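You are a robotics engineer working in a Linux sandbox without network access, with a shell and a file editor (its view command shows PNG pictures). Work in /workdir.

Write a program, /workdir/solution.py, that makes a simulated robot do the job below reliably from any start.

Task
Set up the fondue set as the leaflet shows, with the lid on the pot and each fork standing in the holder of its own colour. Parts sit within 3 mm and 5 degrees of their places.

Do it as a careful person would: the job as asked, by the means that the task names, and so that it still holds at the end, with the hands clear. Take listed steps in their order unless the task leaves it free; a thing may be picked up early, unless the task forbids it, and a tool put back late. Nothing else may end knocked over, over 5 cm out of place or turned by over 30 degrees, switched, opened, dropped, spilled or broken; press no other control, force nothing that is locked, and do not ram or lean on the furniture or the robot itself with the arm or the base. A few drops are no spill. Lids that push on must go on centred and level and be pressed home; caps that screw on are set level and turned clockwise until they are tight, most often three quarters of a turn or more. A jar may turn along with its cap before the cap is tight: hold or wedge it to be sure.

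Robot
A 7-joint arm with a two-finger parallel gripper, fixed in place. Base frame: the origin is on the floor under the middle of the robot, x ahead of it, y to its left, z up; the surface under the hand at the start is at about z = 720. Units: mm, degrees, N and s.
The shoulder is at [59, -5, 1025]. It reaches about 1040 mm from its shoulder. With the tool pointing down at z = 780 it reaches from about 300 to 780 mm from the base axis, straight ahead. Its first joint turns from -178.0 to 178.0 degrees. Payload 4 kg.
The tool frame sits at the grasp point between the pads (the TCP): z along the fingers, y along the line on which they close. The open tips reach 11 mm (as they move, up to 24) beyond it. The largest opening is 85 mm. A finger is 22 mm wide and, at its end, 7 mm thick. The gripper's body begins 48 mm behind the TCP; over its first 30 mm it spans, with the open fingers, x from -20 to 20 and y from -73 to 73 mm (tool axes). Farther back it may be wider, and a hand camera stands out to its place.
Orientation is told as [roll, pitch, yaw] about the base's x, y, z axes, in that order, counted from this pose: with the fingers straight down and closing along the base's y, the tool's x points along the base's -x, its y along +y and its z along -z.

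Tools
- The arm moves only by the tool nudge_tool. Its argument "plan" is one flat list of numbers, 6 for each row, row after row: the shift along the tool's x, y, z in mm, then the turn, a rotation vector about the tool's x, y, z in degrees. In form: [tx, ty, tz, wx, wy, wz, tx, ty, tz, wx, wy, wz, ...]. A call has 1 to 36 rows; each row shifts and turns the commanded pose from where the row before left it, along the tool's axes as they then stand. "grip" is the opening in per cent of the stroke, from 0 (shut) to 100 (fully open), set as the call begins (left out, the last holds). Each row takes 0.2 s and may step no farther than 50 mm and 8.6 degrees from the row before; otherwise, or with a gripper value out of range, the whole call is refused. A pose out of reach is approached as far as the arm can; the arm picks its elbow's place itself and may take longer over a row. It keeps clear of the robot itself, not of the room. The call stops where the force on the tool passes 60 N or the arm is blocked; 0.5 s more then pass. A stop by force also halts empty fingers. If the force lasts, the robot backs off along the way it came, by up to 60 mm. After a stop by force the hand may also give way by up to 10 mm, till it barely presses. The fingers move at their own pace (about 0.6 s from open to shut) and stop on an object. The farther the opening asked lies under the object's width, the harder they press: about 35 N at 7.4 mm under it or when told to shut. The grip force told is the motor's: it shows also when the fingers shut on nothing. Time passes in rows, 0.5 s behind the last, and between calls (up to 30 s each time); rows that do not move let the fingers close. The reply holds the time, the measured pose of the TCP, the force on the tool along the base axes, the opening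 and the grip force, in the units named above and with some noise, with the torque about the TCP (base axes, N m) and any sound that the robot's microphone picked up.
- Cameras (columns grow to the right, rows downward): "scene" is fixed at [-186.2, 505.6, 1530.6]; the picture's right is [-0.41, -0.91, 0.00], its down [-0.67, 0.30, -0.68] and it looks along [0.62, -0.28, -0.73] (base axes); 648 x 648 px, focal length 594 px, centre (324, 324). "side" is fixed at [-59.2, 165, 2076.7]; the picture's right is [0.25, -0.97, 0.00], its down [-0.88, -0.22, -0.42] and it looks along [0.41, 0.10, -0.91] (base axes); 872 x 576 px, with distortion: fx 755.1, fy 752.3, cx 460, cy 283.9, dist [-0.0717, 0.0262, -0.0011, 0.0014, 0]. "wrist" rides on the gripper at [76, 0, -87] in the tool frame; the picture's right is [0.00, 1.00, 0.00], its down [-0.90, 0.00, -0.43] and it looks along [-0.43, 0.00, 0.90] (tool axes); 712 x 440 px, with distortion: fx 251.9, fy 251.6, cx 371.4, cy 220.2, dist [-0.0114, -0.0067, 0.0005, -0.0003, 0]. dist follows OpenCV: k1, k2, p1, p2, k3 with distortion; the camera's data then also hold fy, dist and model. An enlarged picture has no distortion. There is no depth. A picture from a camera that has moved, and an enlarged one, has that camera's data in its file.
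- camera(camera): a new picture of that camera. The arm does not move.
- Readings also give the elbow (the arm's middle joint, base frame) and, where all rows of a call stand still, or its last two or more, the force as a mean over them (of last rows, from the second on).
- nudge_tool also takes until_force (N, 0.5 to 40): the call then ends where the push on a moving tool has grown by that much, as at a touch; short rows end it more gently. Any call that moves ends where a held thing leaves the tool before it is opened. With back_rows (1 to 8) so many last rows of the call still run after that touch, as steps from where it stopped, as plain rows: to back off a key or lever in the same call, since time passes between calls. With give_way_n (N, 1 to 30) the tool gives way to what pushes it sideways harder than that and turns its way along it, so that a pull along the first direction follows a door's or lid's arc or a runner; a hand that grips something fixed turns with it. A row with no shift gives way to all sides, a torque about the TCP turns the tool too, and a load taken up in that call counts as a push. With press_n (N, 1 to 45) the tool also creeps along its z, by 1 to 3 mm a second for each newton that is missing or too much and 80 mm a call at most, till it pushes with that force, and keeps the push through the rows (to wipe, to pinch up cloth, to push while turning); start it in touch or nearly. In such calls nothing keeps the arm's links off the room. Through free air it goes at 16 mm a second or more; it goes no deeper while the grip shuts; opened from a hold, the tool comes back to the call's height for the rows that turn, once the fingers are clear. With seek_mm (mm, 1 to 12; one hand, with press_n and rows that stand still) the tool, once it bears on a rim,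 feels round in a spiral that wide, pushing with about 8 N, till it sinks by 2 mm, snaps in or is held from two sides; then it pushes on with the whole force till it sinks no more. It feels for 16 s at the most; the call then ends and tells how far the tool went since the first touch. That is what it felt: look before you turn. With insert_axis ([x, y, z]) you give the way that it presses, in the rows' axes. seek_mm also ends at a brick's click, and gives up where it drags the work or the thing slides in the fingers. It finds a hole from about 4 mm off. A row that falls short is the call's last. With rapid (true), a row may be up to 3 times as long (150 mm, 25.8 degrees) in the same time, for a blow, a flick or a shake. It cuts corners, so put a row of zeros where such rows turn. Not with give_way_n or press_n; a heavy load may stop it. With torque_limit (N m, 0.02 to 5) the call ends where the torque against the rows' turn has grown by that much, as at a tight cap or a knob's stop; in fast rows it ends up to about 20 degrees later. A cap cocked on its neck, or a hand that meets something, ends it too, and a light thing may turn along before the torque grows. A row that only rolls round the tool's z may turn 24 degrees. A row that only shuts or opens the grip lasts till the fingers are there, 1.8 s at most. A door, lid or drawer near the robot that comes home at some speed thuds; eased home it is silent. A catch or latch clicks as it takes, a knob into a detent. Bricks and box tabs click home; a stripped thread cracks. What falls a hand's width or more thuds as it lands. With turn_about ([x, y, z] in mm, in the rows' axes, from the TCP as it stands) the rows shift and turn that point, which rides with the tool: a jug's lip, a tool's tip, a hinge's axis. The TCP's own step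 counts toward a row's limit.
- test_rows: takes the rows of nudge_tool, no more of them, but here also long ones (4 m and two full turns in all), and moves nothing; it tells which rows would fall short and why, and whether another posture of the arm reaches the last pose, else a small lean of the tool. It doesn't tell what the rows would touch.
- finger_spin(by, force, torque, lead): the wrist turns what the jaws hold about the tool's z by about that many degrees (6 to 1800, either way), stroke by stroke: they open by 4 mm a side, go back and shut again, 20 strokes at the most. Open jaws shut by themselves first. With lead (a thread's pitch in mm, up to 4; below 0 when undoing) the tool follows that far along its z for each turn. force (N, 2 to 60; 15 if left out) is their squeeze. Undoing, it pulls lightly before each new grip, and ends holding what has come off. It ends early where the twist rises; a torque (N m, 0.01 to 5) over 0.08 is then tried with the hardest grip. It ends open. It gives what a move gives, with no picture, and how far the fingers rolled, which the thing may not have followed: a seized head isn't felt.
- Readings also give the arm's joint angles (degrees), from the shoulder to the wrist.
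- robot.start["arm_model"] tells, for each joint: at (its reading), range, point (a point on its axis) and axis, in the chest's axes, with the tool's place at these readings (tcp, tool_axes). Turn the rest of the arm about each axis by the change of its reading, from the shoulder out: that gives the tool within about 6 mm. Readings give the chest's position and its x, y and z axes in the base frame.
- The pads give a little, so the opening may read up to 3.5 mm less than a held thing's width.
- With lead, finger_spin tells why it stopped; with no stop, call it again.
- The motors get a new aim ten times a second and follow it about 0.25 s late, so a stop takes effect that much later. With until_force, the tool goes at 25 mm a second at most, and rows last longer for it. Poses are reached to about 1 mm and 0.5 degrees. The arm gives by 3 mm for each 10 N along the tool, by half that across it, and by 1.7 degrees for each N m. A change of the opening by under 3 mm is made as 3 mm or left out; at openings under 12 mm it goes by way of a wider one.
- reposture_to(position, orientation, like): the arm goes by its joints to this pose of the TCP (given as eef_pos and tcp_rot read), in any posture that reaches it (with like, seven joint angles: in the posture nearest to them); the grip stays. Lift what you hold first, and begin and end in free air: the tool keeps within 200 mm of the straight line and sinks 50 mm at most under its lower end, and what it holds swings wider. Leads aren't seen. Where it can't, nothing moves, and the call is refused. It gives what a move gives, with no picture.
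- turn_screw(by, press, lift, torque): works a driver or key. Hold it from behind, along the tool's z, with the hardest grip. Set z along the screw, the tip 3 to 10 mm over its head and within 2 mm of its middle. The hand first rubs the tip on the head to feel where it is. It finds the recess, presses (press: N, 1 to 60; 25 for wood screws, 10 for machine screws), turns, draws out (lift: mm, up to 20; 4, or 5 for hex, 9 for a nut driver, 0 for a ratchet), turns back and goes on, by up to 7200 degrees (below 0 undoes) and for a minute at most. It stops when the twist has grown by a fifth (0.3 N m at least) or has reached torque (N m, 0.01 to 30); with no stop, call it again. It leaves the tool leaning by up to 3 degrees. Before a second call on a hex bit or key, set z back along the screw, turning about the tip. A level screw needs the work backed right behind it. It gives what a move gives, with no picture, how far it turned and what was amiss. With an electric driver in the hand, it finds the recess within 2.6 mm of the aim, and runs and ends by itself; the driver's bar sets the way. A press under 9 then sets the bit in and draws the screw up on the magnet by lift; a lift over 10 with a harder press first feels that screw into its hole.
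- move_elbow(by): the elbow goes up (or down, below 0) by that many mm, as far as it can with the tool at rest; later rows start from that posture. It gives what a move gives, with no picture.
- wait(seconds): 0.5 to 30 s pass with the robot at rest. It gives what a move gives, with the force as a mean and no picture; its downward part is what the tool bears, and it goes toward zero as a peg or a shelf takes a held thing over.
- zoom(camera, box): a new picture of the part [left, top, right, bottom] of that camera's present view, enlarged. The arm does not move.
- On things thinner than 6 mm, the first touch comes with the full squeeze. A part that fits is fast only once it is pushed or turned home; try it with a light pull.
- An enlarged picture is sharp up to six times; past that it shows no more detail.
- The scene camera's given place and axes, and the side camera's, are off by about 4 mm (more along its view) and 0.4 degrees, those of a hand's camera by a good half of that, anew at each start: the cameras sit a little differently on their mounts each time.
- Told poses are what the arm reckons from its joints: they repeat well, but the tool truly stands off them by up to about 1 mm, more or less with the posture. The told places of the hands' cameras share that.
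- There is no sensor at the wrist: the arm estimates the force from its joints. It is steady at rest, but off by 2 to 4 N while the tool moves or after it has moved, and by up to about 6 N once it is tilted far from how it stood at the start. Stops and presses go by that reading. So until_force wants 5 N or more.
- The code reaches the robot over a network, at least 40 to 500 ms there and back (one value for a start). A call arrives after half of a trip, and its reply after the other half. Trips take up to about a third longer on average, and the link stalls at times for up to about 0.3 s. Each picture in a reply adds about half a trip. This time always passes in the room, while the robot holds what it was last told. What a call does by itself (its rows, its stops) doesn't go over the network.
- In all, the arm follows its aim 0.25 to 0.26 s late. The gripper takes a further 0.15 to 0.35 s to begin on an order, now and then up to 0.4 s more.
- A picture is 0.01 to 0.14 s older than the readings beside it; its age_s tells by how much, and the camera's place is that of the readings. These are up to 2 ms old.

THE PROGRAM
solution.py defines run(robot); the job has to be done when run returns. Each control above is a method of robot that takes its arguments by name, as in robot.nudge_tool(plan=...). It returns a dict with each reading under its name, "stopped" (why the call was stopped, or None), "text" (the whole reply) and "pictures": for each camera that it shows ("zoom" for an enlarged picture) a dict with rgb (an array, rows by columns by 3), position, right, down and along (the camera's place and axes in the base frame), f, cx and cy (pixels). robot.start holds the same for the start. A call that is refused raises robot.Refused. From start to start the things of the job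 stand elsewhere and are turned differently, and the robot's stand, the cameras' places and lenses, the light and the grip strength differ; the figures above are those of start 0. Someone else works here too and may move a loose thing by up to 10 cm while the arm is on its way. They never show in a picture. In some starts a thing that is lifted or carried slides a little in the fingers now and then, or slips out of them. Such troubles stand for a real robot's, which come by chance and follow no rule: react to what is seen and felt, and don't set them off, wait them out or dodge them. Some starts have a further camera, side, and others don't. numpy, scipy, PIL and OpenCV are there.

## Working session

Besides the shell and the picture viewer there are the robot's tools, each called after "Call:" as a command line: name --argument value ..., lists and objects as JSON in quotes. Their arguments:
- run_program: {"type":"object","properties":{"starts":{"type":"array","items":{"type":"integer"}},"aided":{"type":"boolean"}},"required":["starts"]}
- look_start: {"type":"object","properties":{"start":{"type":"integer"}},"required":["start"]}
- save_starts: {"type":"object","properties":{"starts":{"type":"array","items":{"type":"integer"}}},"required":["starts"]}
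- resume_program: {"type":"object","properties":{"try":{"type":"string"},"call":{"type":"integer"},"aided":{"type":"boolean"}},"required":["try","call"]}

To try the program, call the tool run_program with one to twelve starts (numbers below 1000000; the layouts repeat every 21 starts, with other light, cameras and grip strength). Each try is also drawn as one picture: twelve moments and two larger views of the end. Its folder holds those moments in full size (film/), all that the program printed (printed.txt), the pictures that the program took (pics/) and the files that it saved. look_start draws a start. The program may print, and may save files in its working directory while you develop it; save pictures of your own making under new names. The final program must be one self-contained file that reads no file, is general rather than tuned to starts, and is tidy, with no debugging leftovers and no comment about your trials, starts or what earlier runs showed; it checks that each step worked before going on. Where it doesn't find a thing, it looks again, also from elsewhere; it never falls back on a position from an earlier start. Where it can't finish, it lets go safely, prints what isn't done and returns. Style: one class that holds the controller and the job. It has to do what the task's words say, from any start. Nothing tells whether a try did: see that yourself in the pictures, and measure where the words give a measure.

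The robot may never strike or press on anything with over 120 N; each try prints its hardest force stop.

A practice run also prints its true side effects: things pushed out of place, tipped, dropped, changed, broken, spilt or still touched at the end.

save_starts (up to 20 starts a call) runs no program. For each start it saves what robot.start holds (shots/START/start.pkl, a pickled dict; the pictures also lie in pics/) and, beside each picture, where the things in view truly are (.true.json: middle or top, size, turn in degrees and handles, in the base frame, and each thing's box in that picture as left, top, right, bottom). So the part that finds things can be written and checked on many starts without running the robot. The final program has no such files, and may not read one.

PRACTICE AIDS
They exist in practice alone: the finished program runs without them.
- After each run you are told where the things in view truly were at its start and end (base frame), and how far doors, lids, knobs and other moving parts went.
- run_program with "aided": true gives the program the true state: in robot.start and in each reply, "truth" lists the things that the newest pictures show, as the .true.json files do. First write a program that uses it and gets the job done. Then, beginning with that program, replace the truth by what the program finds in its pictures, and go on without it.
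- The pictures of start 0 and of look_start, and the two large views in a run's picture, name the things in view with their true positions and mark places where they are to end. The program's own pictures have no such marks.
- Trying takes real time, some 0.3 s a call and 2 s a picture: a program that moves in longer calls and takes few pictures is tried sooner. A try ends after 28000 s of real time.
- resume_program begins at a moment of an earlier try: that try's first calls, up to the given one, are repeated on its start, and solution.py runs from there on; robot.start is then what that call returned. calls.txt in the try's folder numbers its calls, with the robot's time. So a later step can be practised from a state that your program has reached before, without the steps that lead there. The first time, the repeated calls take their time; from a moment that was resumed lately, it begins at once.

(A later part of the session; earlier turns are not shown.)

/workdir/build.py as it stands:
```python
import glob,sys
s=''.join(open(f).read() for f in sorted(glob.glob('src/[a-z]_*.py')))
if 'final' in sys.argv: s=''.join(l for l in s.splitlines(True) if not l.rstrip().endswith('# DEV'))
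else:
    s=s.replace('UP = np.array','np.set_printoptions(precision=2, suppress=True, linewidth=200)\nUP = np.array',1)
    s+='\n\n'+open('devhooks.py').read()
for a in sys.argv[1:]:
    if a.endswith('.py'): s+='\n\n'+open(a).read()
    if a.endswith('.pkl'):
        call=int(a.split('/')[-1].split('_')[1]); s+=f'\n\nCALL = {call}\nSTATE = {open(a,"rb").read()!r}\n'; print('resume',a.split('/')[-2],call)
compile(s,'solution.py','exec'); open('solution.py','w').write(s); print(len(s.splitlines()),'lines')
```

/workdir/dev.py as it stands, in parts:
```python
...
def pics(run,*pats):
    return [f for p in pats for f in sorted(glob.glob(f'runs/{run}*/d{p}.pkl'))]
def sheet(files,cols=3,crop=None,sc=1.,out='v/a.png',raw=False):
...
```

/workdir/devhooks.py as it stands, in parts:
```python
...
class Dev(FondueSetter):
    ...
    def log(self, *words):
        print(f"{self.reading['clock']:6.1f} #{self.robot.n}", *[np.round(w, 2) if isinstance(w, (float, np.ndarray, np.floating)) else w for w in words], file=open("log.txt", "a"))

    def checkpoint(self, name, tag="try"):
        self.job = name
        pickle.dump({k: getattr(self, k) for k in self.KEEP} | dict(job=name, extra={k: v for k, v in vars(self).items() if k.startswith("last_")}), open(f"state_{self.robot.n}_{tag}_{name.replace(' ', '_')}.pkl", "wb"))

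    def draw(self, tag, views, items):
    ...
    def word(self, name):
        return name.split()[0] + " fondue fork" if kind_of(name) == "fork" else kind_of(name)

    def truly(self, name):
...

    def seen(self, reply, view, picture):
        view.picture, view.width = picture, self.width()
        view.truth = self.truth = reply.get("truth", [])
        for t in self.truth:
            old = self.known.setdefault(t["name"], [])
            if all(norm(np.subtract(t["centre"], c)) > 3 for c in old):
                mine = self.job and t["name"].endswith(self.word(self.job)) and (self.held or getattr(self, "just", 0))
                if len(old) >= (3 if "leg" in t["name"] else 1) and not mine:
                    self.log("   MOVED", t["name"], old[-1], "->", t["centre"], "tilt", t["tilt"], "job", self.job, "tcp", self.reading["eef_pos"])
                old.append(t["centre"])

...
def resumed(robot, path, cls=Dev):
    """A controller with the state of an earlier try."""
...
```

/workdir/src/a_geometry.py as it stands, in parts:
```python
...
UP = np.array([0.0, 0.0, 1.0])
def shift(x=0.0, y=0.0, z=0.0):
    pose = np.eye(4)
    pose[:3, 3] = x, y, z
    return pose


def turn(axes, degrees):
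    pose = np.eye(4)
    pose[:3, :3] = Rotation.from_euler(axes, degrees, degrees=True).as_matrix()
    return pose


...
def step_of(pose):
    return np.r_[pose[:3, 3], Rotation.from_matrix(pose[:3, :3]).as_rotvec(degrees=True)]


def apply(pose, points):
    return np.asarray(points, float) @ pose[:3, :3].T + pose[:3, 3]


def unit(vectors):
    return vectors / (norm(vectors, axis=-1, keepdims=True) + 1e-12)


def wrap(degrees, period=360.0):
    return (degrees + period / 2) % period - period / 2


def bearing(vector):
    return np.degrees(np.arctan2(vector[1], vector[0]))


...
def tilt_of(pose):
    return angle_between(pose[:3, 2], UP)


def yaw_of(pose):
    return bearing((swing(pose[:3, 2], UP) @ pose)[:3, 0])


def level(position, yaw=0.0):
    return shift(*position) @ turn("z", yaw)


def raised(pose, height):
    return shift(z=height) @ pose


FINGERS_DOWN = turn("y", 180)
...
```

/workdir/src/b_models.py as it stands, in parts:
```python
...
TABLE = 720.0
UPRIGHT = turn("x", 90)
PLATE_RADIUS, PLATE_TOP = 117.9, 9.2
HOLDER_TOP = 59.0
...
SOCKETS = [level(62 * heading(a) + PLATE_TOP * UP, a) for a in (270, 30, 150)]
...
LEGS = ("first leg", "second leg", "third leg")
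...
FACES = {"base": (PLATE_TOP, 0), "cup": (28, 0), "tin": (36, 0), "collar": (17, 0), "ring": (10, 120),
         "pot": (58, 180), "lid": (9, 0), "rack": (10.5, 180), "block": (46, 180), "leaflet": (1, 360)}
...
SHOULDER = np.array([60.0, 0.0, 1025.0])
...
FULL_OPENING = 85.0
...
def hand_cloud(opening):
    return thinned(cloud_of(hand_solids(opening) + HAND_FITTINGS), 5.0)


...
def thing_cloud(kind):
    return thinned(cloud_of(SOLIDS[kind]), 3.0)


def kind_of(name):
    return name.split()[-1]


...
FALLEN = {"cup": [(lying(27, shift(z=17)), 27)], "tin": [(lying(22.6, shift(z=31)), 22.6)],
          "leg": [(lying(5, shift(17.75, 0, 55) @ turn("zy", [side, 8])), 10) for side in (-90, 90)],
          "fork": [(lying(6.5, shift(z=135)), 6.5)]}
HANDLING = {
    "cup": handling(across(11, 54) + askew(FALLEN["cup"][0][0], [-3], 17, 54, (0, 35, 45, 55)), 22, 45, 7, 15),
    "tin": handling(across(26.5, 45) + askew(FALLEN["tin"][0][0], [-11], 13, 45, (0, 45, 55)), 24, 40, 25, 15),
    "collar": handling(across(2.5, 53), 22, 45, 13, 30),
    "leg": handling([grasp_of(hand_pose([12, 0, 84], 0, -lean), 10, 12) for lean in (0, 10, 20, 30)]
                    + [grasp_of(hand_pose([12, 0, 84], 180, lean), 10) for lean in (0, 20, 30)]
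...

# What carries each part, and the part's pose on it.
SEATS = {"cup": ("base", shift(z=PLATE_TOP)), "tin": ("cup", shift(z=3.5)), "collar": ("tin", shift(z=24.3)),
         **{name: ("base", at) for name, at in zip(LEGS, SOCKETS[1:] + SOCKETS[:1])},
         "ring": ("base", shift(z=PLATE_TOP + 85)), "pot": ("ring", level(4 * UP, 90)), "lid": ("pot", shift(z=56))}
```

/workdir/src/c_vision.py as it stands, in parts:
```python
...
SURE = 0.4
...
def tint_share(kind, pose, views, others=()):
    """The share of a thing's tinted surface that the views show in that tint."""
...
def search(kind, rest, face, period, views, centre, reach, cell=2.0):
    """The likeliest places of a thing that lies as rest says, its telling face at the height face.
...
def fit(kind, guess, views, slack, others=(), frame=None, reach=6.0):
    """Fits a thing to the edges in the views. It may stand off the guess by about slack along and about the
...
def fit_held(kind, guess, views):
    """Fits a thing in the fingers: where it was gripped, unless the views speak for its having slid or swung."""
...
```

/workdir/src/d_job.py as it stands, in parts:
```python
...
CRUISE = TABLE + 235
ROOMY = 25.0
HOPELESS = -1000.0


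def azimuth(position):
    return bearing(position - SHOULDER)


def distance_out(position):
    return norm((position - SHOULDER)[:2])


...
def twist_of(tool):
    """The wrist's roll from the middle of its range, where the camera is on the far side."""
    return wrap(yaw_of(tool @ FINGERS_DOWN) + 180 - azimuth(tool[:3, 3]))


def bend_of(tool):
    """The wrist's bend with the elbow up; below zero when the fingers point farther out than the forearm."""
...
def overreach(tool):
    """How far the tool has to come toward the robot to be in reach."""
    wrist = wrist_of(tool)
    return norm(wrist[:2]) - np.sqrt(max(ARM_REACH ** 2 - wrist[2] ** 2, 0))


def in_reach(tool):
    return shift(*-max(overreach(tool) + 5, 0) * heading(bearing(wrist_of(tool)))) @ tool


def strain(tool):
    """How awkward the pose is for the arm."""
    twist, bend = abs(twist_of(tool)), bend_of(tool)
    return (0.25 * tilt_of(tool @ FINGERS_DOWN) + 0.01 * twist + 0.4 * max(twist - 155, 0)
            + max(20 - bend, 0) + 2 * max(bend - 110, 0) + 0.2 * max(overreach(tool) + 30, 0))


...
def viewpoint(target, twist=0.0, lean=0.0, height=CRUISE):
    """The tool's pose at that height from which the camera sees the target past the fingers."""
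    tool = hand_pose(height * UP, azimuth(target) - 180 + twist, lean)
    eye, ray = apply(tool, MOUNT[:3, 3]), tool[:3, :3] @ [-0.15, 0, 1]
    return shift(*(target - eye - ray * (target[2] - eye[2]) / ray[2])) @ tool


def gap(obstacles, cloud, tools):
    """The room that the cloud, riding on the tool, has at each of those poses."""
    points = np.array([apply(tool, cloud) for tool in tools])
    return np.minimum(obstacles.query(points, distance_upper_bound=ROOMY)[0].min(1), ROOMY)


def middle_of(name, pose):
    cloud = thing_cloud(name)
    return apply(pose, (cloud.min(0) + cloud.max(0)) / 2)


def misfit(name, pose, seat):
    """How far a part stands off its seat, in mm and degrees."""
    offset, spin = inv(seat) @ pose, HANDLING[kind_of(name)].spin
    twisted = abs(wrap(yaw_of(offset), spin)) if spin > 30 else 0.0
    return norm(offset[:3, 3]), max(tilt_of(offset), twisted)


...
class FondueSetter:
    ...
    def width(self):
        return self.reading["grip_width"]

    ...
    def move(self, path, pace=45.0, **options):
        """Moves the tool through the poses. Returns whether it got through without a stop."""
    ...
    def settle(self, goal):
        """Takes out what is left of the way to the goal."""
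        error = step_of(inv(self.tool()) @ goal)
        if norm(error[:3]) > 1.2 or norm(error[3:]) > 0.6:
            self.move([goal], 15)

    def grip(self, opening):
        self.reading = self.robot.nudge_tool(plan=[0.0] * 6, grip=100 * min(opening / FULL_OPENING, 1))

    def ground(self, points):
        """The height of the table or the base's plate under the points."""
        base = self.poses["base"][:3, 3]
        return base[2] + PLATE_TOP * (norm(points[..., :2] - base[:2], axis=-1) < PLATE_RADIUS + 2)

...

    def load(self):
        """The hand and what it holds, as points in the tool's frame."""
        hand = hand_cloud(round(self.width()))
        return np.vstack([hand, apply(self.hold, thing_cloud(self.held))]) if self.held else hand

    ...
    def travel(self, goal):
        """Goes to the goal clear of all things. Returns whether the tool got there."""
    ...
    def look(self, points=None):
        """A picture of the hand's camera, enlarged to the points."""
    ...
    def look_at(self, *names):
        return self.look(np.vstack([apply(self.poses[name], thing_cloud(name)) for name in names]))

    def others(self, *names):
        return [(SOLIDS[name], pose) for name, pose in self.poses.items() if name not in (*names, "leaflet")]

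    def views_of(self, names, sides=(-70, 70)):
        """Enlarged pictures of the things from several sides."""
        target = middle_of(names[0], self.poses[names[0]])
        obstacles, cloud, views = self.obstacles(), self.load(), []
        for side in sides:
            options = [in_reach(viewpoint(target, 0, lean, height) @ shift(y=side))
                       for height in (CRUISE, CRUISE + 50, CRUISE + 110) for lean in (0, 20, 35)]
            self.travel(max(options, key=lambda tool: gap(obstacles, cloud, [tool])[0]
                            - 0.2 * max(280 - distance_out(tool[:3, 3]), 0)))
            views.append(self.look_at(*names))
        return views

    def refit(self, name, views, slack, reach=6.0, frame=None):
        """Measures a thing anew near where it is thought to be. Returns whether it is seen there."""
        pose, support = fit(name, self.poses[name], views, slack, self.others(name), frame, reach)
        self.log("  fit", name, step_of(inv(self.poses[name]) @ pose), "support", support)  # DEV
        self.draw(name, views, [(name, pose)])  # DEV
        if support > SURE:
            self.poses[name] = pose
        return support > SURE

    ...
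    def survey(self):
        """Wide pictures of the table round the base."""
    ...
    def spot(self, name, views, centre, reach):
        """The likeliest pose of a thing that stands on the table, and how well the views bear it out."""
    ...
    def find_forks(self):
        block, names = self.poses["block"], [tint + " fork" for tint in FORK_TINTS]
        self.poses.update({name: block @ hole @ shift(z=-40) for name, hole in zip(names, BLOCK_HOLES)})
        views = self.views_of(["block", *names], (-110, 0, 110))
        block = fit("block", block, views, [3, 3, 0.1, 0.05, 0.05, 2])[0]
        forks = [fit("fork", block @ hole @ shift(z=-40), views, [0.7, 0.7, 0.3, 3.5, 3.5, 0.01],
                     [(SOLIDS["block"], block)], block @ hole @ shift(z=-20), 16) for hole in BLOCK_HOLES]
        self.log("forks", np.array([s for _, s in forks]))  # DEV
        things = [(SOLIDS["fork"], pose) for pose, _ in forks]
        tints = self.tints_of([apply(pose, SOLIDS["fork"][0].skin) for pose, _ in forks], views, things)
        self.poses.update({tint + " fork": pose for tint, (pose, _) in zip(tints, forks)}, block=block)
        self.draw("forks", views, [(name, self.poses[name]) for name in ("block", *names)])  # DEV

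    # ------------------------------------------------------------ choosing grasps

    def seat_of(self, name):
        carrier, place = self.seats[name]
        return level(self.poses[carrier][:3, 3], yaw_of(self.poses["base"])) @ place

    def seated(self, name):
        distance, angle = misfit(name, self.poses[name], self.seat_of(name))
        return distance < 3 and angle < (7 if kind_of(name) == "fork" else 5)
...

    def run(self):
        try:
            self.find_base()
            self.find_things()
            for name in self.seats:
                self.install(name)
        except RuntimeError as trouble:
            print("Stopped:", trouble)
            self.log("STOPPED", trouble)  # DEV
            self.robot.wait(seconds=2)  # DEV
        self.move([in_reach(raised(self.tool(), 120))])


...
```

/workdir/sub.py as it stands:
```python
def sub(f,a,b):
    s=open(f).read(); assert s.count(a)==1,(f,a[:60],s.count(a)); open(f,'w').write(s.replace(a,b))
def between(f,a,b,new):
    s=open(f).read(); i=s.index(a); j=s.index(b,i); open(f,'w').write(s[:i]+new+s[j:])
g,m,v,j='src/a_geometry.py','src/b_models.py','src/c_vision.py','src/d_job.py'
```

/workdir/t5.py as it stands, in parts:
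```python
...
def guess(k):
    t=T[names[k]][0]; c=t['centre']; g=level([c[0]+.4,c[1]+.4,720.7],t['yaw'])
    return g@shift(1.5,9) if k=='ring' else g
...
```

```bash
cd /workdir && cut -c1-200 runs/015_start9/log.txt | sed 's/  */ /g' | tail -52; python3 - <<'E'
from dev import *
sheet(pics('015_start9','*leg*')[-4:],2,None,1.0)
E
```

```text
 90.7 #32 TRUE-mine [-0.1 0.4 -0.2] tilt 0/0.1
 97.3 #35 gripped 54.0 [ 0.16 -0.71 0.28 -0.11 -0.12 0.2 ] [-0.3, -3.0, -0.4] 19.9
 98.8 #37 hold firm [ 0.15 -1.08 -0.15 -0.06 0.22 -0.1 ] foot [ 0.28 -1.04 -0.14] [0.63 0.63 0.63 0.63 0.63 0.35 0.19] 54.0
 98.8 #37 TRUE-mine [-0.1 0. -0.5] in tool [ 0. -0. 0.5] tilt 0/0.2
 98.8 #37 way 80 0
 107.1 #41 hold firm [-0.01 -1.12 -0.02 -0.27 0.43 -0.14] foot [ 0.24 -0.96 -0. ] [0.68 0.68 0.68 0.68 0.68 0.31 0.18] 53.6
 107.1 #41 TRUE-mine [-0.2 -1. -0.2] in tool [-0.9 0.6 0.1] tilt 0/0.2
 107.1 #42 fit base [-0.63 -0.17 -0.37 0.04 -0.03 -0.04] support 0.72
 112.4 #44 lowered [-0.54 0.35 0.7 -0.01 -0.27 0.41] [-3.7, -1.5, 7.2] [-0.25, -0.1, 0.07] 26.9
 116.0 #47 fit cup [ 0.22 -0.02 0.27 -0.02 -0.04 -0. ] support 0.65
 116.0 #47 placed cup [ 0.13 0.45 0.97 -0.2 -0.26 -59.59] TRUE-mine [ 0. -0.8 -1.1] tilt 0/0.3 
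 116.0 #47 grasp tin rating 24.58 -4.94 twist -40.16 lean 0.09 bend 25.56 width 45
 124.8 #50 MOVED fuel tin [356.0, 252.0, 738.0] -> [307.0, 317.0, 738.0] tilt 0 job tin tcp [357.5, 251.0, 807.7]
 124.8 #50 fit tin [-0.8 0.01 -0. -0. -0. -0. ] support 0.0
 124.8 #50 LOST tin [357.5 251. 807.7]
 134.1 #55 spot tin [(0.73, [309.0, 317.0]), (0.06, [279.0, 166.0])]
 134.1 #55 grasp tin rating 24.93 -4.94 twist -6.9 lean 0.02 bend 27.35 width 45
 142.1 #58 fit tin [-0.43 0.72 0.02 -0.05 -0.01 0. ] support 0.75
 142.1 #58 TRUE-mine [-1.3 -0.9 -0.1] tilt 0/0.1
 148.2 #61 gripped 44.8 [-0.03 -0.23 -0.25 -0.24 0.14 -0.2 ] [-0.5, -2.0, 1.1] 20.3
 149.7 #63 hold firm [ 0.03 -0.48 -0.59 0.09 -0.07 -0. ] foot [-0.03 -0.56 -0.59] [0.72 0.73 0.73 0.72 0.72 0.27 0.26] 44.8
 149.7 #63 TRUE-mine [-0.6 -1.5 -0.6] in tool [-1.5 0.6 0.6] tilt 0/0.1
 149.7 #63 way 60 100
 157.9 #67 hold firm [ 0. -0.49 -0.54 0.01 -0.22 -0. ] foot [-0.19 -0.5 -0.54] [0.78 0.79 0.79 0.79 0.79 0.45 0.29] 44.8
 157.9 #67 TRUE-mine [ 0.4 -0.7 -0.1] in tool [-0.2 0.7 0.1] tilt 0/0.5
 157.9 #68 fit base [-0.24 -0.26 -0.15 0.01 -0.01 -0.03] support 0.74
 164.2 #70 lowered [ 0.03 -0.57 -0.28 0.06 -0.13 -0.29] [-2.0, -1.3, 4.4] [0.14, -0.33, 0.04] 31.5
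 167.5 #73 fit tin [ 0.17 -0.58 0.4 -0.33 0.14 -0. ] support 0.77
 167.5 #73 placed tin [ 0.96 -0.68 0.12 -0.26 -0.1 44.71] TRUE-mine [-0.8 -0.8 -0.8] tilt 0/0.3 
 167.5 #73 grasp collar rating 24.99 9.6 twist 0.5 lean 0.01 bend 23.84 width 53
 175.7 #76 fit collar [-0.58 0.77 0. -0. -0.02 0.03] support 0.73
 175.7 #76 TRUE-mine [-0.6 -0.6 -0.9] tilt 0/0.0
 181.0 #78 gripped 53.2 [ 0.2 -0.34 -0.18 0.2 0.28 0.02] [0.0, -1.8, -1.4] 19.8
 182.6 #80 hold firm [ 0.11 -0.78 -0.13 0.07 -0.09 0.01] foot [ 0.08 -0.81 -0.13] [0.74 0.75 0.74 0.74 0.74 0.12 0.1 ] 53.2
 182.6 #80 TRUE-mine [-1. -1.5 -0.5] in tool [-1.6 0.9 0.5] tilt 0/0.1
 182.6 #80 way 40 100
 190.6 #84 hold firm [ 0.14 -0.78 -0.17 0. -0.04 -0.03] foot [ 0.12 -0.78 -0.17] [0.76 0.78 0.78 0.78 0.21 0.15 0.17] 53.2
 190.6 #84 TRUE-mine [-0.9 -0.9 -0.2] in tool [-1.3 0. 0.2] tilt 0/0.1
 190.6 #85 fit base [ 0.41 0.1 -0.08 -0.01 -0.02 0.04] support 0.74
 196.6 #87 lowered [ 0.31 -0.25 -0.37 0.01 -0.21 -0.18] [-1.3, -1.1, 5.0] [-0.01, -0.05, 0.15] 30.9
 199.7 #90 fit collar [ 0.59 -0.15 0.53 0.38 -0.1 -0.15] support 0.77
 199.7 #90 placed collar [ 0.79 0.58 0.17 0.51 -0.07 59.67] TRUE-mine [-1.1 -1.2 -1.6] tilt 0/0.5 
 199.7 #90 grasp first leg rating 7.78 19.49 twist -6.52 lean 15.77 bend 51.63 width 10
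 207.3 #93 fit first leg [ 1.23 0.4 0.08 -0.22 -1. -0.05] support 0.79
 207.3 #93 TRUE-mine [-0.1 -0.3 0.4] tilt 4/3.2
 213.6 #96 gripped 10.0 [ 0.36 0.75 0.3 -0.02 -0.07 0.29] [-0.8, -0.6, 0.2] 19.8
 215.1 #98 hold SLID [ 0.96 0.23 -0.91 -0.29 -0.35 -0.48] foot [ 0.5 0.95 -1.16] [0.6 0.68 0.61 0.64 0.33 0.4 0.38] 10.0
 215.1 #98 TRUE-mine [-1.1 -1.1 -0.7] in tool [-1.7 -0.2 0.2] tilt 4/3.7
 215.1 #98 way 40 0
 217.3 #99 STOP stopped in row 4: the held thing left the tool; the [487.8, 590.2, 848.5] [-0.6, -2.0, -1.0] 0.0
 217.3 #99 LOST first leg [487.8 590.2 848.5]
 217.3 #99 STOPPED the first leg is lost
```

View /workdir/v/a.png

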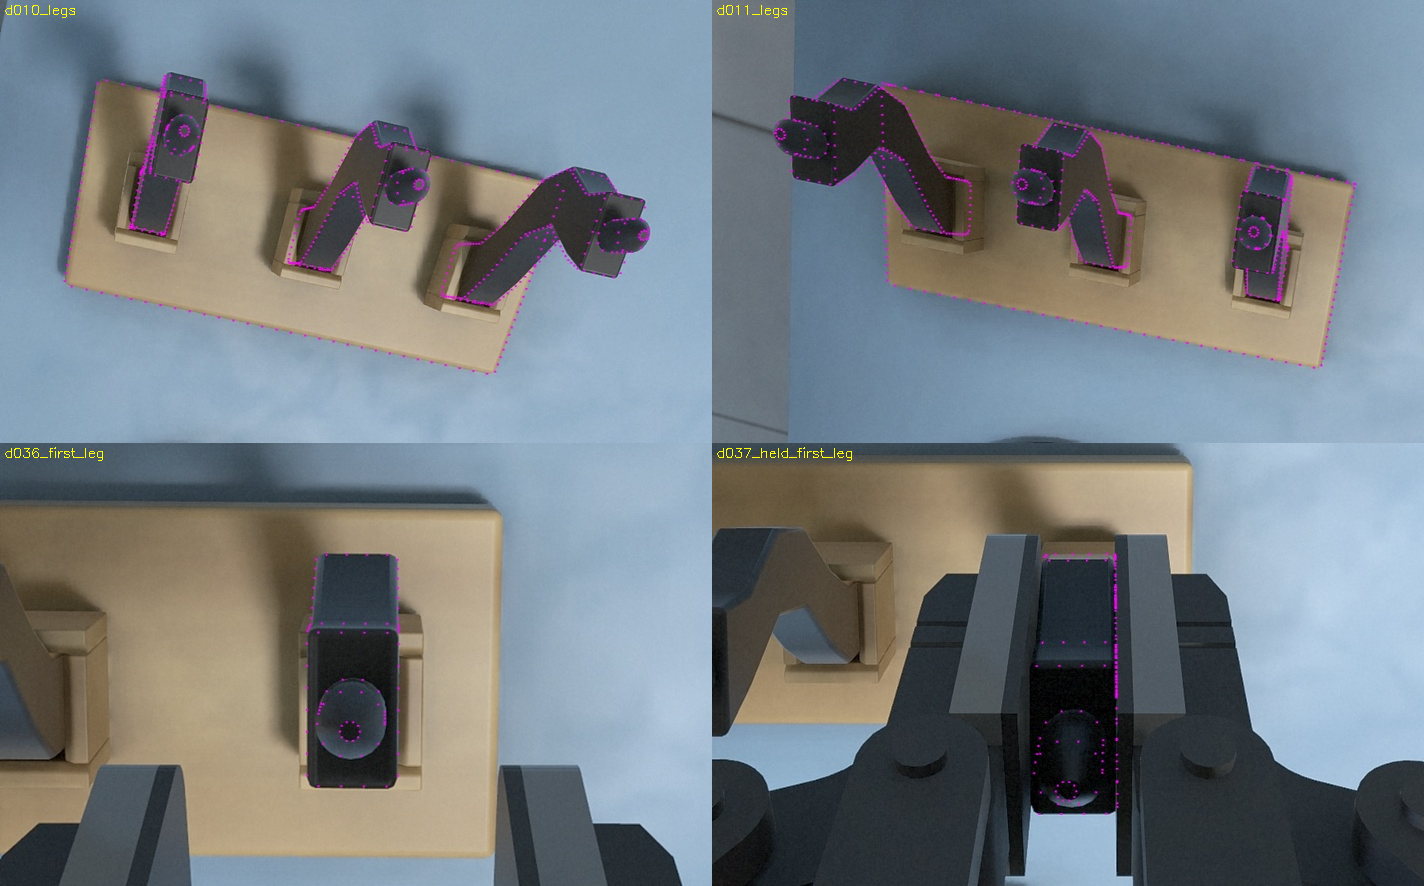

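```bash
cd /workdir && python3 - <<'E'
from sub import *
sub(m,'0, -lean), 10, 12) for lean','0, -lean), 10, 25) for lean')
between(m,'# What carries each part','"lid": ("pot", shift(z=56))}','''# What centres each part, and the part's pose from there, its height counted from the table.
SEATS = {"cup": ("base", shift(z=PLATE_TOP)), "tin": ("cup", shift(z=12.7)), "collar": ("tin", shift(z=36.5)),
         **{name: ("base", at) for name, at in zip(LEGS, SOCKETS[1:] + SOCKETS[:1])},
         "ring": ("base", shift(z=94.2)), "pot": ("ring", level(98.2 * UP, 90)), ''')
sub(m,'"lid": ("pot", shift(z=56))}','"lid": ("pot", shift(z=154.2))}')
sub(m,'PLATE_RADIUS, PLATE_TOP = 117.9, 9.2','PLATE_RADIUS, PLATE_TOP = 117.9, 9.2')
between(j,'    def ground(self','    def load(self','''    def obstacles(self, skipped=None, floor=0.0):
        """The surfaces of all things but the skipped one, as far as they rise over the floor."""
        points = np.vstack([SHOULDER, *[apply(pose, thing_cloud(name)) for name, pose in self.poses.items()
                                        if name != skipped]])
        return cKDTree(points[points[:, 2] > floor])

''')
between(j,'    def views_of(self','    def refit(self','''    def views_of(self, names, offsets=((0, -70), (0, 70))):
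        """Enlarged pictures of the things from several sides."""
        target = middle_of(names[0], self.poses[names[0]])
        obstacles, cloud, views = self.obstacles(), self.load(), []
        for offset in offsets:
            options = [in_reach(viewpoint(target, 0, lean, height) @ shift(*offset))
                       for height in (CRUISE, CRUISE + 50, CRUISE + 110) for lean in (0, 20, 35)]
            self.travel(max(options, key=lambda tool: gap(obstacles, cloud, [tool])[0]
                            - 0.2 * max(280 - distance_out(tool[:3, 3]), 0)))
            views.append(self.look_at(*names))
        return views

''')
sub(j,'views = self.views_of(["block", *names], (-110, 0, 110))','views = self.views_of(["block", *names], ((0, -110), (0, 0), (0, 110)))')
between(j,'    # ------------------------------------------------------------ choosing grasps','    def run(self)','''    # ------------------------------------------------------------ finding things again

    def shift_with_load(self, name, pose):
        """Takes a thing to stand at a new pose, along with what it carries."""
        change = pose @ inv(self.poses[name])
        carried = {"rack": "leg", "block": "fork"}.get(name)
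        for other in self.poses:
            at_home = other in self.homes and misfit_of_place(self.poses[other], self.homes[other]) < 10
            if other in self.done if name == "base" else kind_of(other) == carried and at_home:
                self.poses[other] = change @ self.poses[other]
        for other in self.homes:
            if kind_of(other) == carried:
                self.homes[other] = change @ self.homes[other]
        self.poses[name] = pose

    def views_round(self, place):
        """Pictures of the table round a place."""
        views, square = [], place + 190 * np.array([[-1, -1, 0], [1, -1, 0], [1, 1, 0], [-1, 1, 0], [0, 0, 0]])
        for offset in ((60, -90), (-50, 0), (60, 90)):
            self.travel(in_reach(viewpoint(place, 0, 15, CRUISE + 90) @ shift(*offset)))
            views.append(self.look(square))
        return views

    def review(self, views):
        """Follows up the things on the table that no longer stand where they did."""
        for name in FACES:
            if name in self.poses and name not in ("base", "leaflet", *self.done) and tilt_of(self.poses[name]) < 5:
                pose, support = fit(name, self.poses[name], views, [2, 2, 0.05, 0.03, 0.03, 3], self.others(name))
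                if support < SURE:
                    score, pose = self.spot(name, views, pose[:3, 3], 130)
                    self.log("review", name, support, score)  # DEV
                    if score > SURE:
                        period = FACES[name][1] or 360
                        turned = wrap(yaw_of(pose) - yaw_of(self.poses[name]), period)
                        self.shift_with_load(name, level(pose[:3, 3], yaw_of(self.poses[name]) + turned))

    def resting_places(self, name, views, centre, reach):
        """Poses in which a part may have come to rest round the centre."""
        kind, table = kind_of(name), self.poses["base"][2, 3]
        rests = [(rest, face, 360) for rest, face in FALLEN.get(kind, [])]
        rests += [(np.eye(4), *FACES[kind])] if kind in FACES else []
        found = [option for rest, face, period in rests for height in (table, table + 10, table + 28, table + 46)
                 for option in search(name, raised(rest, height), height + face, period, views, centre, reach)[:3]]
        return [pose for _, pose in sorted(found, key=lambda option: -option[0])[:10]]

    def fit_freely(self, name, guess, views, reach):
        """Fits a part that may lie in any way. Returns how well the views bear it out, and its pose."""
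        frame = guess @ shift(*middle_of(name, np.eye(4)))
        spin = 8 if HANDLING[kind_of(name)].spin > 15 else 0.01
        pose, support = fit(name, guess, views, [5, 5, 5, 8, 8, spin], self.others(name), frame, reach)
        if spin < 1 and tilt_of(pose) > ASLANT:
            pose = pose @ turn("z", bearing(pose[2]))
        pose = raised(pose, max(self.poses["base"][2, 3] - lowest(name, pose), 0))
        return support * min(0.25 + tint_share(name, pose, views, self.others(name)), 1), pose

    def look_closely(self, name, guess):
        """Measures a part from three sides. Returns whether it is near the guess."""
        self.poses[name] = guess
        views = self.views_of([name], ((20, -80), (-60, 0), (20, 80)))
        merit, pose = max((self.fit_freely(name, raised(guess, height), views, 14) for height in (0, -10, 10)),
                          key=lambda option: option[0])
        merit, self.poses[name] = self.fit_freely(name, pose, views, 4)
        self.log("  closely", name, merit, middle_of(name, self.poses[name]), self.truly(name))  # DEV
        self.draw("closely " + name, views, [(name, self.poses[name])])  # DEV
        if merit < SURE:
            del self.poses[name]
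        return merit >= SURE

    def find_again(self, name):
        """Looks for a part that is not where it should be: round where it last was, then all over the table."""
        last = self.poses.pop(name)
        place = np.r_[middle_of(name, last)[:2], TABLE]
        self.grip(FULL_OPENING)
        views = self.views_round(place)
        for centre, reach in ((place, 210), (self.poses["base"][:3, 3], 440)):
            views += self.survey() if reach > 210 else []
            self.review(views)
            guesses = [last, self.homes[name], self.seat_of(name), *self.resting_places(name, views, centre, reach)]
            options = sorted((self.fit_freely(name, guess, views, 12) for guess in guesses), key=lambda pair: -pair[0])
            self.log("again", name, [(round(float(a), 2), np.round(middle_of(name, p)).tolist(), round(tilt_of(p))) for a, p in options[:5]], self.true_places(name))  # DEV
            self.draw("again " + name, views[-3:], [(name, options[0][1])])  # DEV
            tried = []
            for merit, pose in options:
                middle = middle_of(name, pose)
                if len(tried) < 3 and merit > 0.15 and all(norm(middle - other) > 20 for other in tried):
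                    tried.append(middle)
                    if self.look_closely(name, pose):
                        return
        raise RuntimeError(f"the {name} is not to be found")

    # ------------------------------------------------------------ choosing grasps

    def seat_of(self, name):
        (carrier, place), base = self.seats[name], self.poses["base"]
        return level([*self.poses[carrier][:2, 3], base[2, 3]], yaw_of(base)) @ place

    def seated(self, name):
        distance, angle = misfit(name, self.poses[name], self.seat_of(name))
        return distance < 3 and angle < (7 if kind_of(name) == "fork" else 5)

    def ratings(self, name, pose, tools, openings):
        """How well the hand can work on the part in that pose at each of the tool's poses, and draw back."""
        floor, standoff = lowest(name, pose), HANDLING[kind_of(name)].standoff
        obstacles, found = self.obstacles(name, floor + 3), np.full(len(tools), HOPELESS)
        for k, (tool, opening) in enumerate(zip(tools, openings)):
            cloud = hand_cloud(round(opening))
            if overreach(tool) < -5 and tilt_of(tool @ FINGERS_DOWN) < 72 and apply(tool, cloud)[:, 2].min() > floor - 1:
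                room = gap(obstacles, cloud, [tool @ shift(z=-standoff * share) for share in (0, 0.3, 0.6, 1)]).min()
                found[k] = room - 4 * max(8 - room, 0) - strain(tool) if room > 2 else HOPELESS
        return found

    def best_spin(self, name, seat, hold, width):
        """Of the poses in which the part fits the seat, the handiest, after its rating."""
        poses = [seat @ turn("z", spin) for spin in range(0, 360, HANDLING[kind_of(name)].spin)]
        ratings = self.ratings(name, seat, [pose @ inv(hold) for pose in poses], [width + 12] * len(poses))
        return ratings.max(), poses[ratings.argmax()]

    def best_grasp(self, name, pose):
        """The handiest grasp for taking the part from the pose to its seat, or at least off the pose, after its
        rating.
        """
        part = HANDLING[kind_of(name)]
        ratings = self.ratings(name, pose, [pose @ grasp.pose for grasp in part.grasps],
                               [grasp.width + part.margin for grasp in part.grasps])
        ratings -= [grasp.cost for grasp in part.grasps]
        best = 2 * HOPELESS, None
        for k in np.argsort(-ratings):
            grasp = part.grasps[k]
            if ratings[k] < HOPELESS / 2 or ratings[k] + ROOMY <= best[0]:
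                break
            onward = self.best_spin(name, self.seat_of(name), inv(grasp.pose), grasp.width)[0]
            best = max(best, (ratings[k] + max(onward, DETOUR), grasp), key=lambda option: option[0])
            if part.spin <= 30 and tilt_of(pose) < ASLANT:
                break
        return best

    def spare_pose(self, name):
        """A free pose in which to put the held part down, so as to take it up in a better way."""
        kind, table = kind_of(name), self.poses["base"][2, 3]
        homes = [self.homes[name]] + [self.seat_of(other) for other in LEGS if kind == "leg" and other not in self.done]
        poses = [self.best_spin(name, home @ turn("z", spin), self.hold, self.grasp.width)[1]
                 for home in homes for spin in (0, 180)]
        for other in self.done:
            place = np.r_[self.homes[other][:2, 3], table]
            poses += [level(place, azimuth(place) + side) @ rest for side in (-110, -70, 70, 110)
                      for rest, _ in FALLEN.get(kind, []) if other in FACES]
        options = [(HOPELESS, None)]
        for pose in poses:
            rating = self.ratings(name, pose, [pose @ inv(self.hold)], [self.grasp.width + 12])[0]
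            if tilt_of(pose) > ASLANT:
                rating -= 3 * (ROOMY - gap(self.obstacles(name), thing_cloud(name), [pose])[0])
            if rating > HOPELESS / 2:
                options.append((rating + self.best_grasp(name, pose)[0], pose))
        self.log("spare", [(round(a), np.round(p[:3, 3]).tolist(), round(tilt_of(p))) for a, p in sorted(options[1:], key=lambda o: -o[0])[:4]])  # DEV
        return max(options, key=lambda option: option[0])[1]

    # ------------------------------------------------------------ handling the parts

    def holding(self):
        """Whether the fingers still hold the part; if so, or if it has just left them, it is noted where."""
        if self.held:
            self.poses[self.held] = self.tool() @ self.hold
            if self.width() < max(self.grasp.width - 6, 2):
                self.held = None
        return self.held is not None

    def pick(self, name, grasp):
        """Grasps a part and lifts it. Returns whether it is in the hand."""
        kind, part, standing = kind_of(name), HANDLING[kind_of(name)], tilt_of(self.poses[name]) < ASLANT
        back = shift(z=-part.standoff)
        tool = self.poses[name] @ grasp.pose  # DEV
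        self.log("grasp", name, "twist", twist_of(tool), "lean", tilt_of(tool @ FINGERS_DOWN), "bend", bend_of(tool), "width", grasp.width, "cost", grasp.cost)  # DEV
        self.grip(grasp.width + part.margin)
        if not self.travel(self.poses[name] @ grasp.pose @ back):
            return False
        slack, frame = [3, 3, 0.1, 0.1, 0.1, 3], shift(*middle_of(name, self.poses[name]))
        if standing and kind in ("leg", "fork"):
            slack, frame = [1, 1, 0.3, 2, 2, 1.5 if kind == "leg" else 0.01], None
        if not self.refit(name, [self.look_at(name)], slack, 9, frame):
            return False
        self.log("  ", self.truly(name))  # DEV
        goal = self.poses[name] @ grasp.pose
        self.settle(goal @ back)
        if self.move([goal], 5, until_force=10):
            self.settle(goal)
        elif norm((self.tool() - goal)[:3, 3]) < 4:
            self.move([raised(self.tool(), 1.5)])
        else:
            self.move([self.tool() @ back], 15)
            return False
        self.grip(0)
        self.log("  gripped", self.width(), step_of(inv(goal) @ self.tool()), self.reading["ft_force"], self.reading["grasp_force"])  # DEV
        if abs(self.width() - grasp.width) > 4:
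            self.grip(grasp.width + part.margin)
            self.move([self.tool() @ back], 15)
            return False
        self.held, self.grasp = name, grasp
        self.first_hold = self.hold = inv(self.tool()) @ self.poses[name]
        way = self.poses[name][:3, 2] * max(part.depth + 4, 20) if standing else 20 * UP
        return self.move([in_reach(shift(*way) @ self.tool())], 8) and self.measure_hold([self.look_at_held()])

    def look_at_held(self):
        points = apply(self.tool() @ self.first_hold, thing_cloud(self.held))
        return self.look(np.vstack([points, points - 25 * UP]))

    def measure_hold(self, views):
        """Measures how the part sits between the fingers. Returns whether they still hold it."""
        for view in views:
            view.camera, view.hand, view.tool = views[-1].camera, views[-1].hand, views[-1].tool
        tool = views[-1].tool
        pose, support = fit_held(self.held, tool @ self.first_hold, views)
        self.log("  hold", "SLID" if support != fit_held.scores[0] else "firm", step_of(inv(tool) @ pose @ inv(self.first_hold)), "foot", (inv(tool) @ pose)[:3, 3] - self.first_hold[:3, 3], fit_held.scores, self.width())  # DEV
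        self.poses[self.held] = tool @ self.first_hold  # DEV
        self.draw("held " + self.held, views, [(self.held, pose), ])  # DEV
        if support > SURE:
            self.hold = inv(tool) @ pose
        self.log("  ", self.truly(self.held))  # DEV
        return self.holding()

    def check_base(self):
        """Measures the base anew from where the hand is. Returns by what it stands off where it was thought."""
        before = self.poses["base"]
        view = self.look_at("base")
        pose, support = fit("base", before, [view], [1, 1, 0.3, 0.05, 0.05, 0.5], self.others("base"), reach=4)
        self.log("  fit base", step_of(inv(before) @ pose), "support", support)  # DEV
        self.draw("base", [view], [("base", pose)])  # DEV
        if support > SURE:
            self.shift_with_load("base", pose)
        return self.poses["base"] @ inv(before)

    def lower(self, goal):
        """Carries the held part to the goal and lowers it in. Returns whether it went home."""
        kind, base = kind_of(self.held), self.poses["base"][:3, 3]
        depth = HANDLING[kind].depth if tilt_of(goal) < ASLANT else 5
        outward = (goal[:3, 3] - base) * [1, 1, 0]
        aside = shift(*unit(outward) * 60 + 30 * UP) if kind == "leg" else shift(z=12)

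        def tool_at(height):
            return raised(goal @ inv(self.hold), height)

        self.log("lower", self.held, "twist", twist_of(tool_at(0)), "lean", tilt_of(tool_at(0) @ FINGERS_DOWN), "bend", bend_of(tool_at(0)))  # DEV
        for attempt in range(3):
            if not self.travel(in_reach(aside @ tool_at(depth + 22))):
                return False
            views = [self.look_at_held()]
            if not (self.move([tool_at(depth + 22)], 20) and self.measure_hold(views + [self.look_at_held()])):
                return False
            if norm(outward) < PLATE_RADIUS:
                goal = self.check_base() @ goal
            if self.move([tool_at(depth + 6)], 8):
                self.settle(tool_at(depth + 6))
            if not self.holding():
                return False
            self.move([tool_at(-3)], 3, until_force=15 if kind in ("ring", "pot") else 10)
            if attempt and self.holding() and (self.tool() - tool_at(0))[2, 3] > 2.5:
                self.feel_for_seat(tool_at(-3))
            if not self.holding():
                return False
            height = (self.tool() - tool_at(0))[2, 3]
            self.log("  lowered", step_of(inv(goal) @ self.tool() @ self.hold), self.reading["ft_force"], self.reading["wrist_torque"], self.reading["joint angles"][6])  # DEV
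            if height < 2.5:
                return True
            self.log("  NOT HOME")  # DEV
            self.move([raised(self.tool(), depth + 22 - height)], 8)
        return False

    def feel_for_seat(self, goal):
        """Lets a part that bears on a rim feel round for its seat, and pushes it on toward the goal's height."""
        down = -self.tool()[2, :3]
        self.reading = self.robot.nudge_tool(plan=[0.0] * 12, press_n=10, seek_mm=5, insert_axis=down.tolist())
        self.log("  seek", self.reading["text"][:300])  # DEV
        self.move([raised(self.tool(), min((goal - self.tool())[2, 3], 0))], 3, until_force=8)

    def let_go(self):
        """Lets the part go and draws back. Returns whether it is seen to have stayed there."""
        name, self.held = self.held, None
        self.poses[name] = self.tool() @ self.hold
        self.grip(self.grasp.width + 12)
        self.move([self.tool() @ shift(z=-HANDLING[kind_of(name)].standoff)], 12)
        lean = {"fork": 3, "leg": 1.5}.get(kind_of(name), 0.7)
        return self.refit(name, [self.look_at(name)], [0.6, 0.6, 0.3, lean, lean, 1.5], 12)

    def put_aside(self):
        """Puts the held part down where it is safe, if the fingers still hold it."""
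        pose = self.spare_pose(self.held) if self.holding() else None
        if pose is not None and self.lower(pose):
            return
        if self.holding():
            self.move([raised(self.tool(), TABLE - lowest(self.held, self.poses[self.held]))], 4, until_force=8)

    def install(self, name):
        """Brings a part into its seat, from wherever it is or comes to be."""
        for _ in range(6):
            self.checkpoint(name)  # DEV
            grasp = self.best_grasp(name, self.poses[name])[1]
            if grasp is None:
                raise RuntimeError(f"the {name} lies where the fingers cannot get at it")
            picked = self.pick(name, grasp)
            rating, goal = self.best_spin(name, self.seat_of(name), self.hold, grasp.width) if picked else (HOPELESS, None)
            if not (rating > DETOUR and self.lower(goal)):
                self.put_aside()
            if not (self.holding() and self.let_go()):
                self.log("LOST", name, self.tool()[:3, 3])  # DEV
                self.checkpoint(name, "lost")  # DEV
                self.find_again(name)
            self.log("placed" if self.seated(name) else "UNSEATED", name, step_of(inv(self.seat_of(name)) @ self.poses[name]), self.truly(name))  # DEV
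            if self.seated(name):
                self.done.append(name)
                return
        raise RuntimeError(f"the {name} could not be put in its place")

''')
sub(j,'HOPELESS = -1000.0\n','HOPELESS = -1000.0\nDETOUR = -45.0\nASLANT = 12.0\n')
sub(j,'def misfit(name','''def lowest(name, pose):
    return apply(pose, thing_cloud(name))[:, 2].min()


def misfit(name''')
sub(j,'misfit_of_place(self.poses[other], self.homes[other]) < 10','norm((self.poses[other] - self.homes[other])[:3, 3]) < 10')
sub('devhooks.py','    def seen(self','''    def true_places(self, name):
        return [(t["centre"], t["tilt"]) for t in self.truth if t["name"].endswith(self.word(name))]

    def seen(self''')
E
cat > exp/lost.py <<'E'
def run(robot):
    j = resumed(robot, STATE)
    name = j.job
    try:
        j.poses[name] = j.tool() @ j.hold
        j.find_again(name)
        j.install(name)
    except RuntimeError as e:
        j.log("STOPPED", e)
E
python3 build.py exp/lost.py runs/015_start9/state_99_lost_first_leg.pkl
```

```text
resume 015_start9 99
1560 lines
```

Call:
resume_program --try "015_start9" --call 99 --aided true

```text
start 9: the program ran to its end; ended at 338 s after 51 calls; force stops 0; side effects: none; picture: runs/016_start9/film.png
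truly, at the start (base frame, mm): fondue stand base middle [488.0, 374.0, 749.0], turned -45.0 degrees; burner cup middle [243.0, 278.0, 734.0], turned 26.0 degrees; fuel tin middle [356.0, 252.0, 738.0], turned -80.0 degrees; flame collar middle [414.0, 197.0, 728.0], turned -61.0 degrees; bowed leg middle [374.0, 683.0, 781.0], turned 50.0 degrees; bowed leg middle [415.0, 650.0, 781.0], turned 50.0 degrees; bowed leg middle [455.0, 617.0, 781.0], turned 50.0 degrees; pot ring middle [305.0, 530.0, 725.0], turned -20.0 degrees; fondue pot middle [771.0, 196.0, 751.0], turned -122.0 degrees; pot lid middle [553.0, 125.0, 740.0], turned -47.0 degrees; red fondue fork middle [218.0, 444.0, 808.0], turned -45.0 degrees; yellow fondue fork middle [157.0, 444.0, 808.0], turned -45.0 degrees; green fondue fork middle [248.0, 414.0, 808.0], turned -45.0 degrees; blue fondue fork middle [187.0, 413.0, 808.0], turned -45.0 degrees; white fondue fork middle [217.0, 383.0, 808.0], turned -45.0 degrees; orange fondue fork middle [188.0, 475.0, 808.0], turned -45.0 degrees
truly, at the end (base frame, mm): fondue stand base middle [488.0, 374.0, 749.0], turned -45.0 degrees; burner cup middle [489.0, 374.0, 743.0], turned -74.0 degrees; fuel tin middle [489.0, 373.0, 751.0], turned -74.0 degrees; flame collar middle [489.0, 372.0, 765.0], turned -46.0 degrees; bowed leg middle [375.0, 683.0, 781.0], turned 50.0 degrees; bowed leg middle [414.0, 649.0, 781.0], turned 50.0 degrees; bowed leg middle [487.0, 654.0, 736.0], turned 50.0 degrees; pot ring middle [305.0, 530.0, 725.0], turned -20.0 degrees; fondue pot middle [771.0, 196.0, 751.0], turned -122.0 degrees; pot lid middle [553.0, 125.0, 740.0], turned -47.0 degrees; red fondue fork middle [218.0, 444.0, 808.0], turned -45.0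 degrees; yellow fondue fork middle [157.0, 444.0, 808.0], turned -45.0 degrees; green fondue fork middle [248.0, 414.0, 808.0], turned -45.0 degrees; blue fondue fork middle [187.0, 413.0, 808.0], turned -45.0 degrees; white fondue fork middle [217.0, 383.0, 808.0], turned -45.0 degrees; orange fondue fork middle [188.0, 475.0, 808.0], turned -45.0 degrees
```

```bash
cd /workdir && cat runs/016_start9/log.txt | cut -c1-220 | head -100; ls runs/016_start9
```

```text
 224.3 #104    MOVED bowed leg [455.0, 617.0, 803.0] -> [487.0, 654.0, 736.0] tilt 84 job first leg tcp [387.0, 606.1, 1060.8]
 230.9 #108 again first leg [(0.44, [355.0, 514.0, 730.0], 83), (0.44, [343.0, 577.0, 728.0], 93), (0.44, [327.0, 490.0, 737.0], 108), (0.43, [353.0, 511.0, 729.0], 84), (0.42, [327.0, 490.0, 735.0], 105)] [([375.0, 683.
 248.4 #114   closely first leg 0.21 [356.91 515.36 731.45] TRUE-mine [ 57.1 133.6  49.5] tilt 5/87.4 OFF
 259.5 #120   closely first leg 0.18 [341.81 580.93 728.91] TRUE-mine [72.2 68.1 52.1] tilt 5/88.0 OFF
 270.0 #126   closely first leg 0.19 [326.58 490.27 732.63] TRUE-mine [ 87.4 158.7  48.4] tilt 5/100.9 OFF
 284.6 #132 again first leg [(0.51, [325.0, 488.0, 728.0], 92), (0.51, [354.0, 514.0, 727.0], 89), (0.46, [258.0, 549.0, 729.0], 96), (0.4, [344.0, 577.0, 727.0], 93), (0.38, [305.0, 591.0, 730.0], 96)] [([375.0, 683.0, 
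 315.1 #138   closely first leg 0.17 [322.57 489.07 729.48] TRUE-mine [ 91.4 159.9  51.5] tilt 5/96.2 OFF
 325.7 #144   closely first leg 0.27 [355.23 515.14 727.31] TRUE-mine [ 58.8 133.9  53.7] tilt 5/88.6 OFF
 337.2 #150   closely first leg 0.18 [257.12 549.65 727.59] TRUE-mine [117.9 133.3  53.4] tilt 5/94.3 OFF
 337.2 #150 STOPPED the first leg is not to be found
calls.txt
d001_again_first_leg.jpg
d001_again_first_leg.pkl
d002_again_first_leg.jpg
d002_again_first_leg.pkl
d003_again_first_leg.jpg
d003_again_first_leg.pkl
d004_closely_first_leg.jpg
d004_closely_first_leg.pkl
d005_closely_first_leg.jpg
d005_closely_first_leg.pkl
d006_closely_first_leg.jpg
d006_closely_first_leg.pkl
d007_closely_first_leg.jpg
d007_closely_first_leg.pkl
d008_closely_first_leg.jpg
d008_closely_first_leg.pkl
d009_closely_first_leg.jpg
d009_closely_first_leg.pkl
d010_closely_first_leg.jpg
d010_closely_first_leg.pkl
d011_closely_first_leg.jpg
d011_closely_first_leg.pkl
d012_closely_first_leg.jpg
d012_closely_first_leg.pkl
d013_again_first_leg.jpg
d013_again_first_leg.pkl
d014_again_first_leg.jpg
d014_again_first_leg.pkl
d015_again_first_leg.jpg
d015_again_first_leg.pkl
d016_closely_first_leg.jpg
d016_closely_first_leg.pkl
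d017_closely_first_leg.jpg
d017_closely_first_leg.pkl
d018_closely_first_leg.jpg
d018_closely_first_leg.pkl
d019_closely_first_leg.jpg
d019_closely_first_leg.pkl
d020_closely_first_leg.jpg
d020_closely_first_leg.pkl
d021_closely_first_leg.jpg
d021_closely_first_leg.pkl
d022_closely_first_leg.jpg
d022_closely_first_leg.pkl
d023_closely_first_leg.jpg
d023_closely_first_leg.pkl
d024_closely_first_leg.jpg
d024_closely_first_leg.pkl
film
film.png
log.txt
pics
printed.txt
solution.py
```

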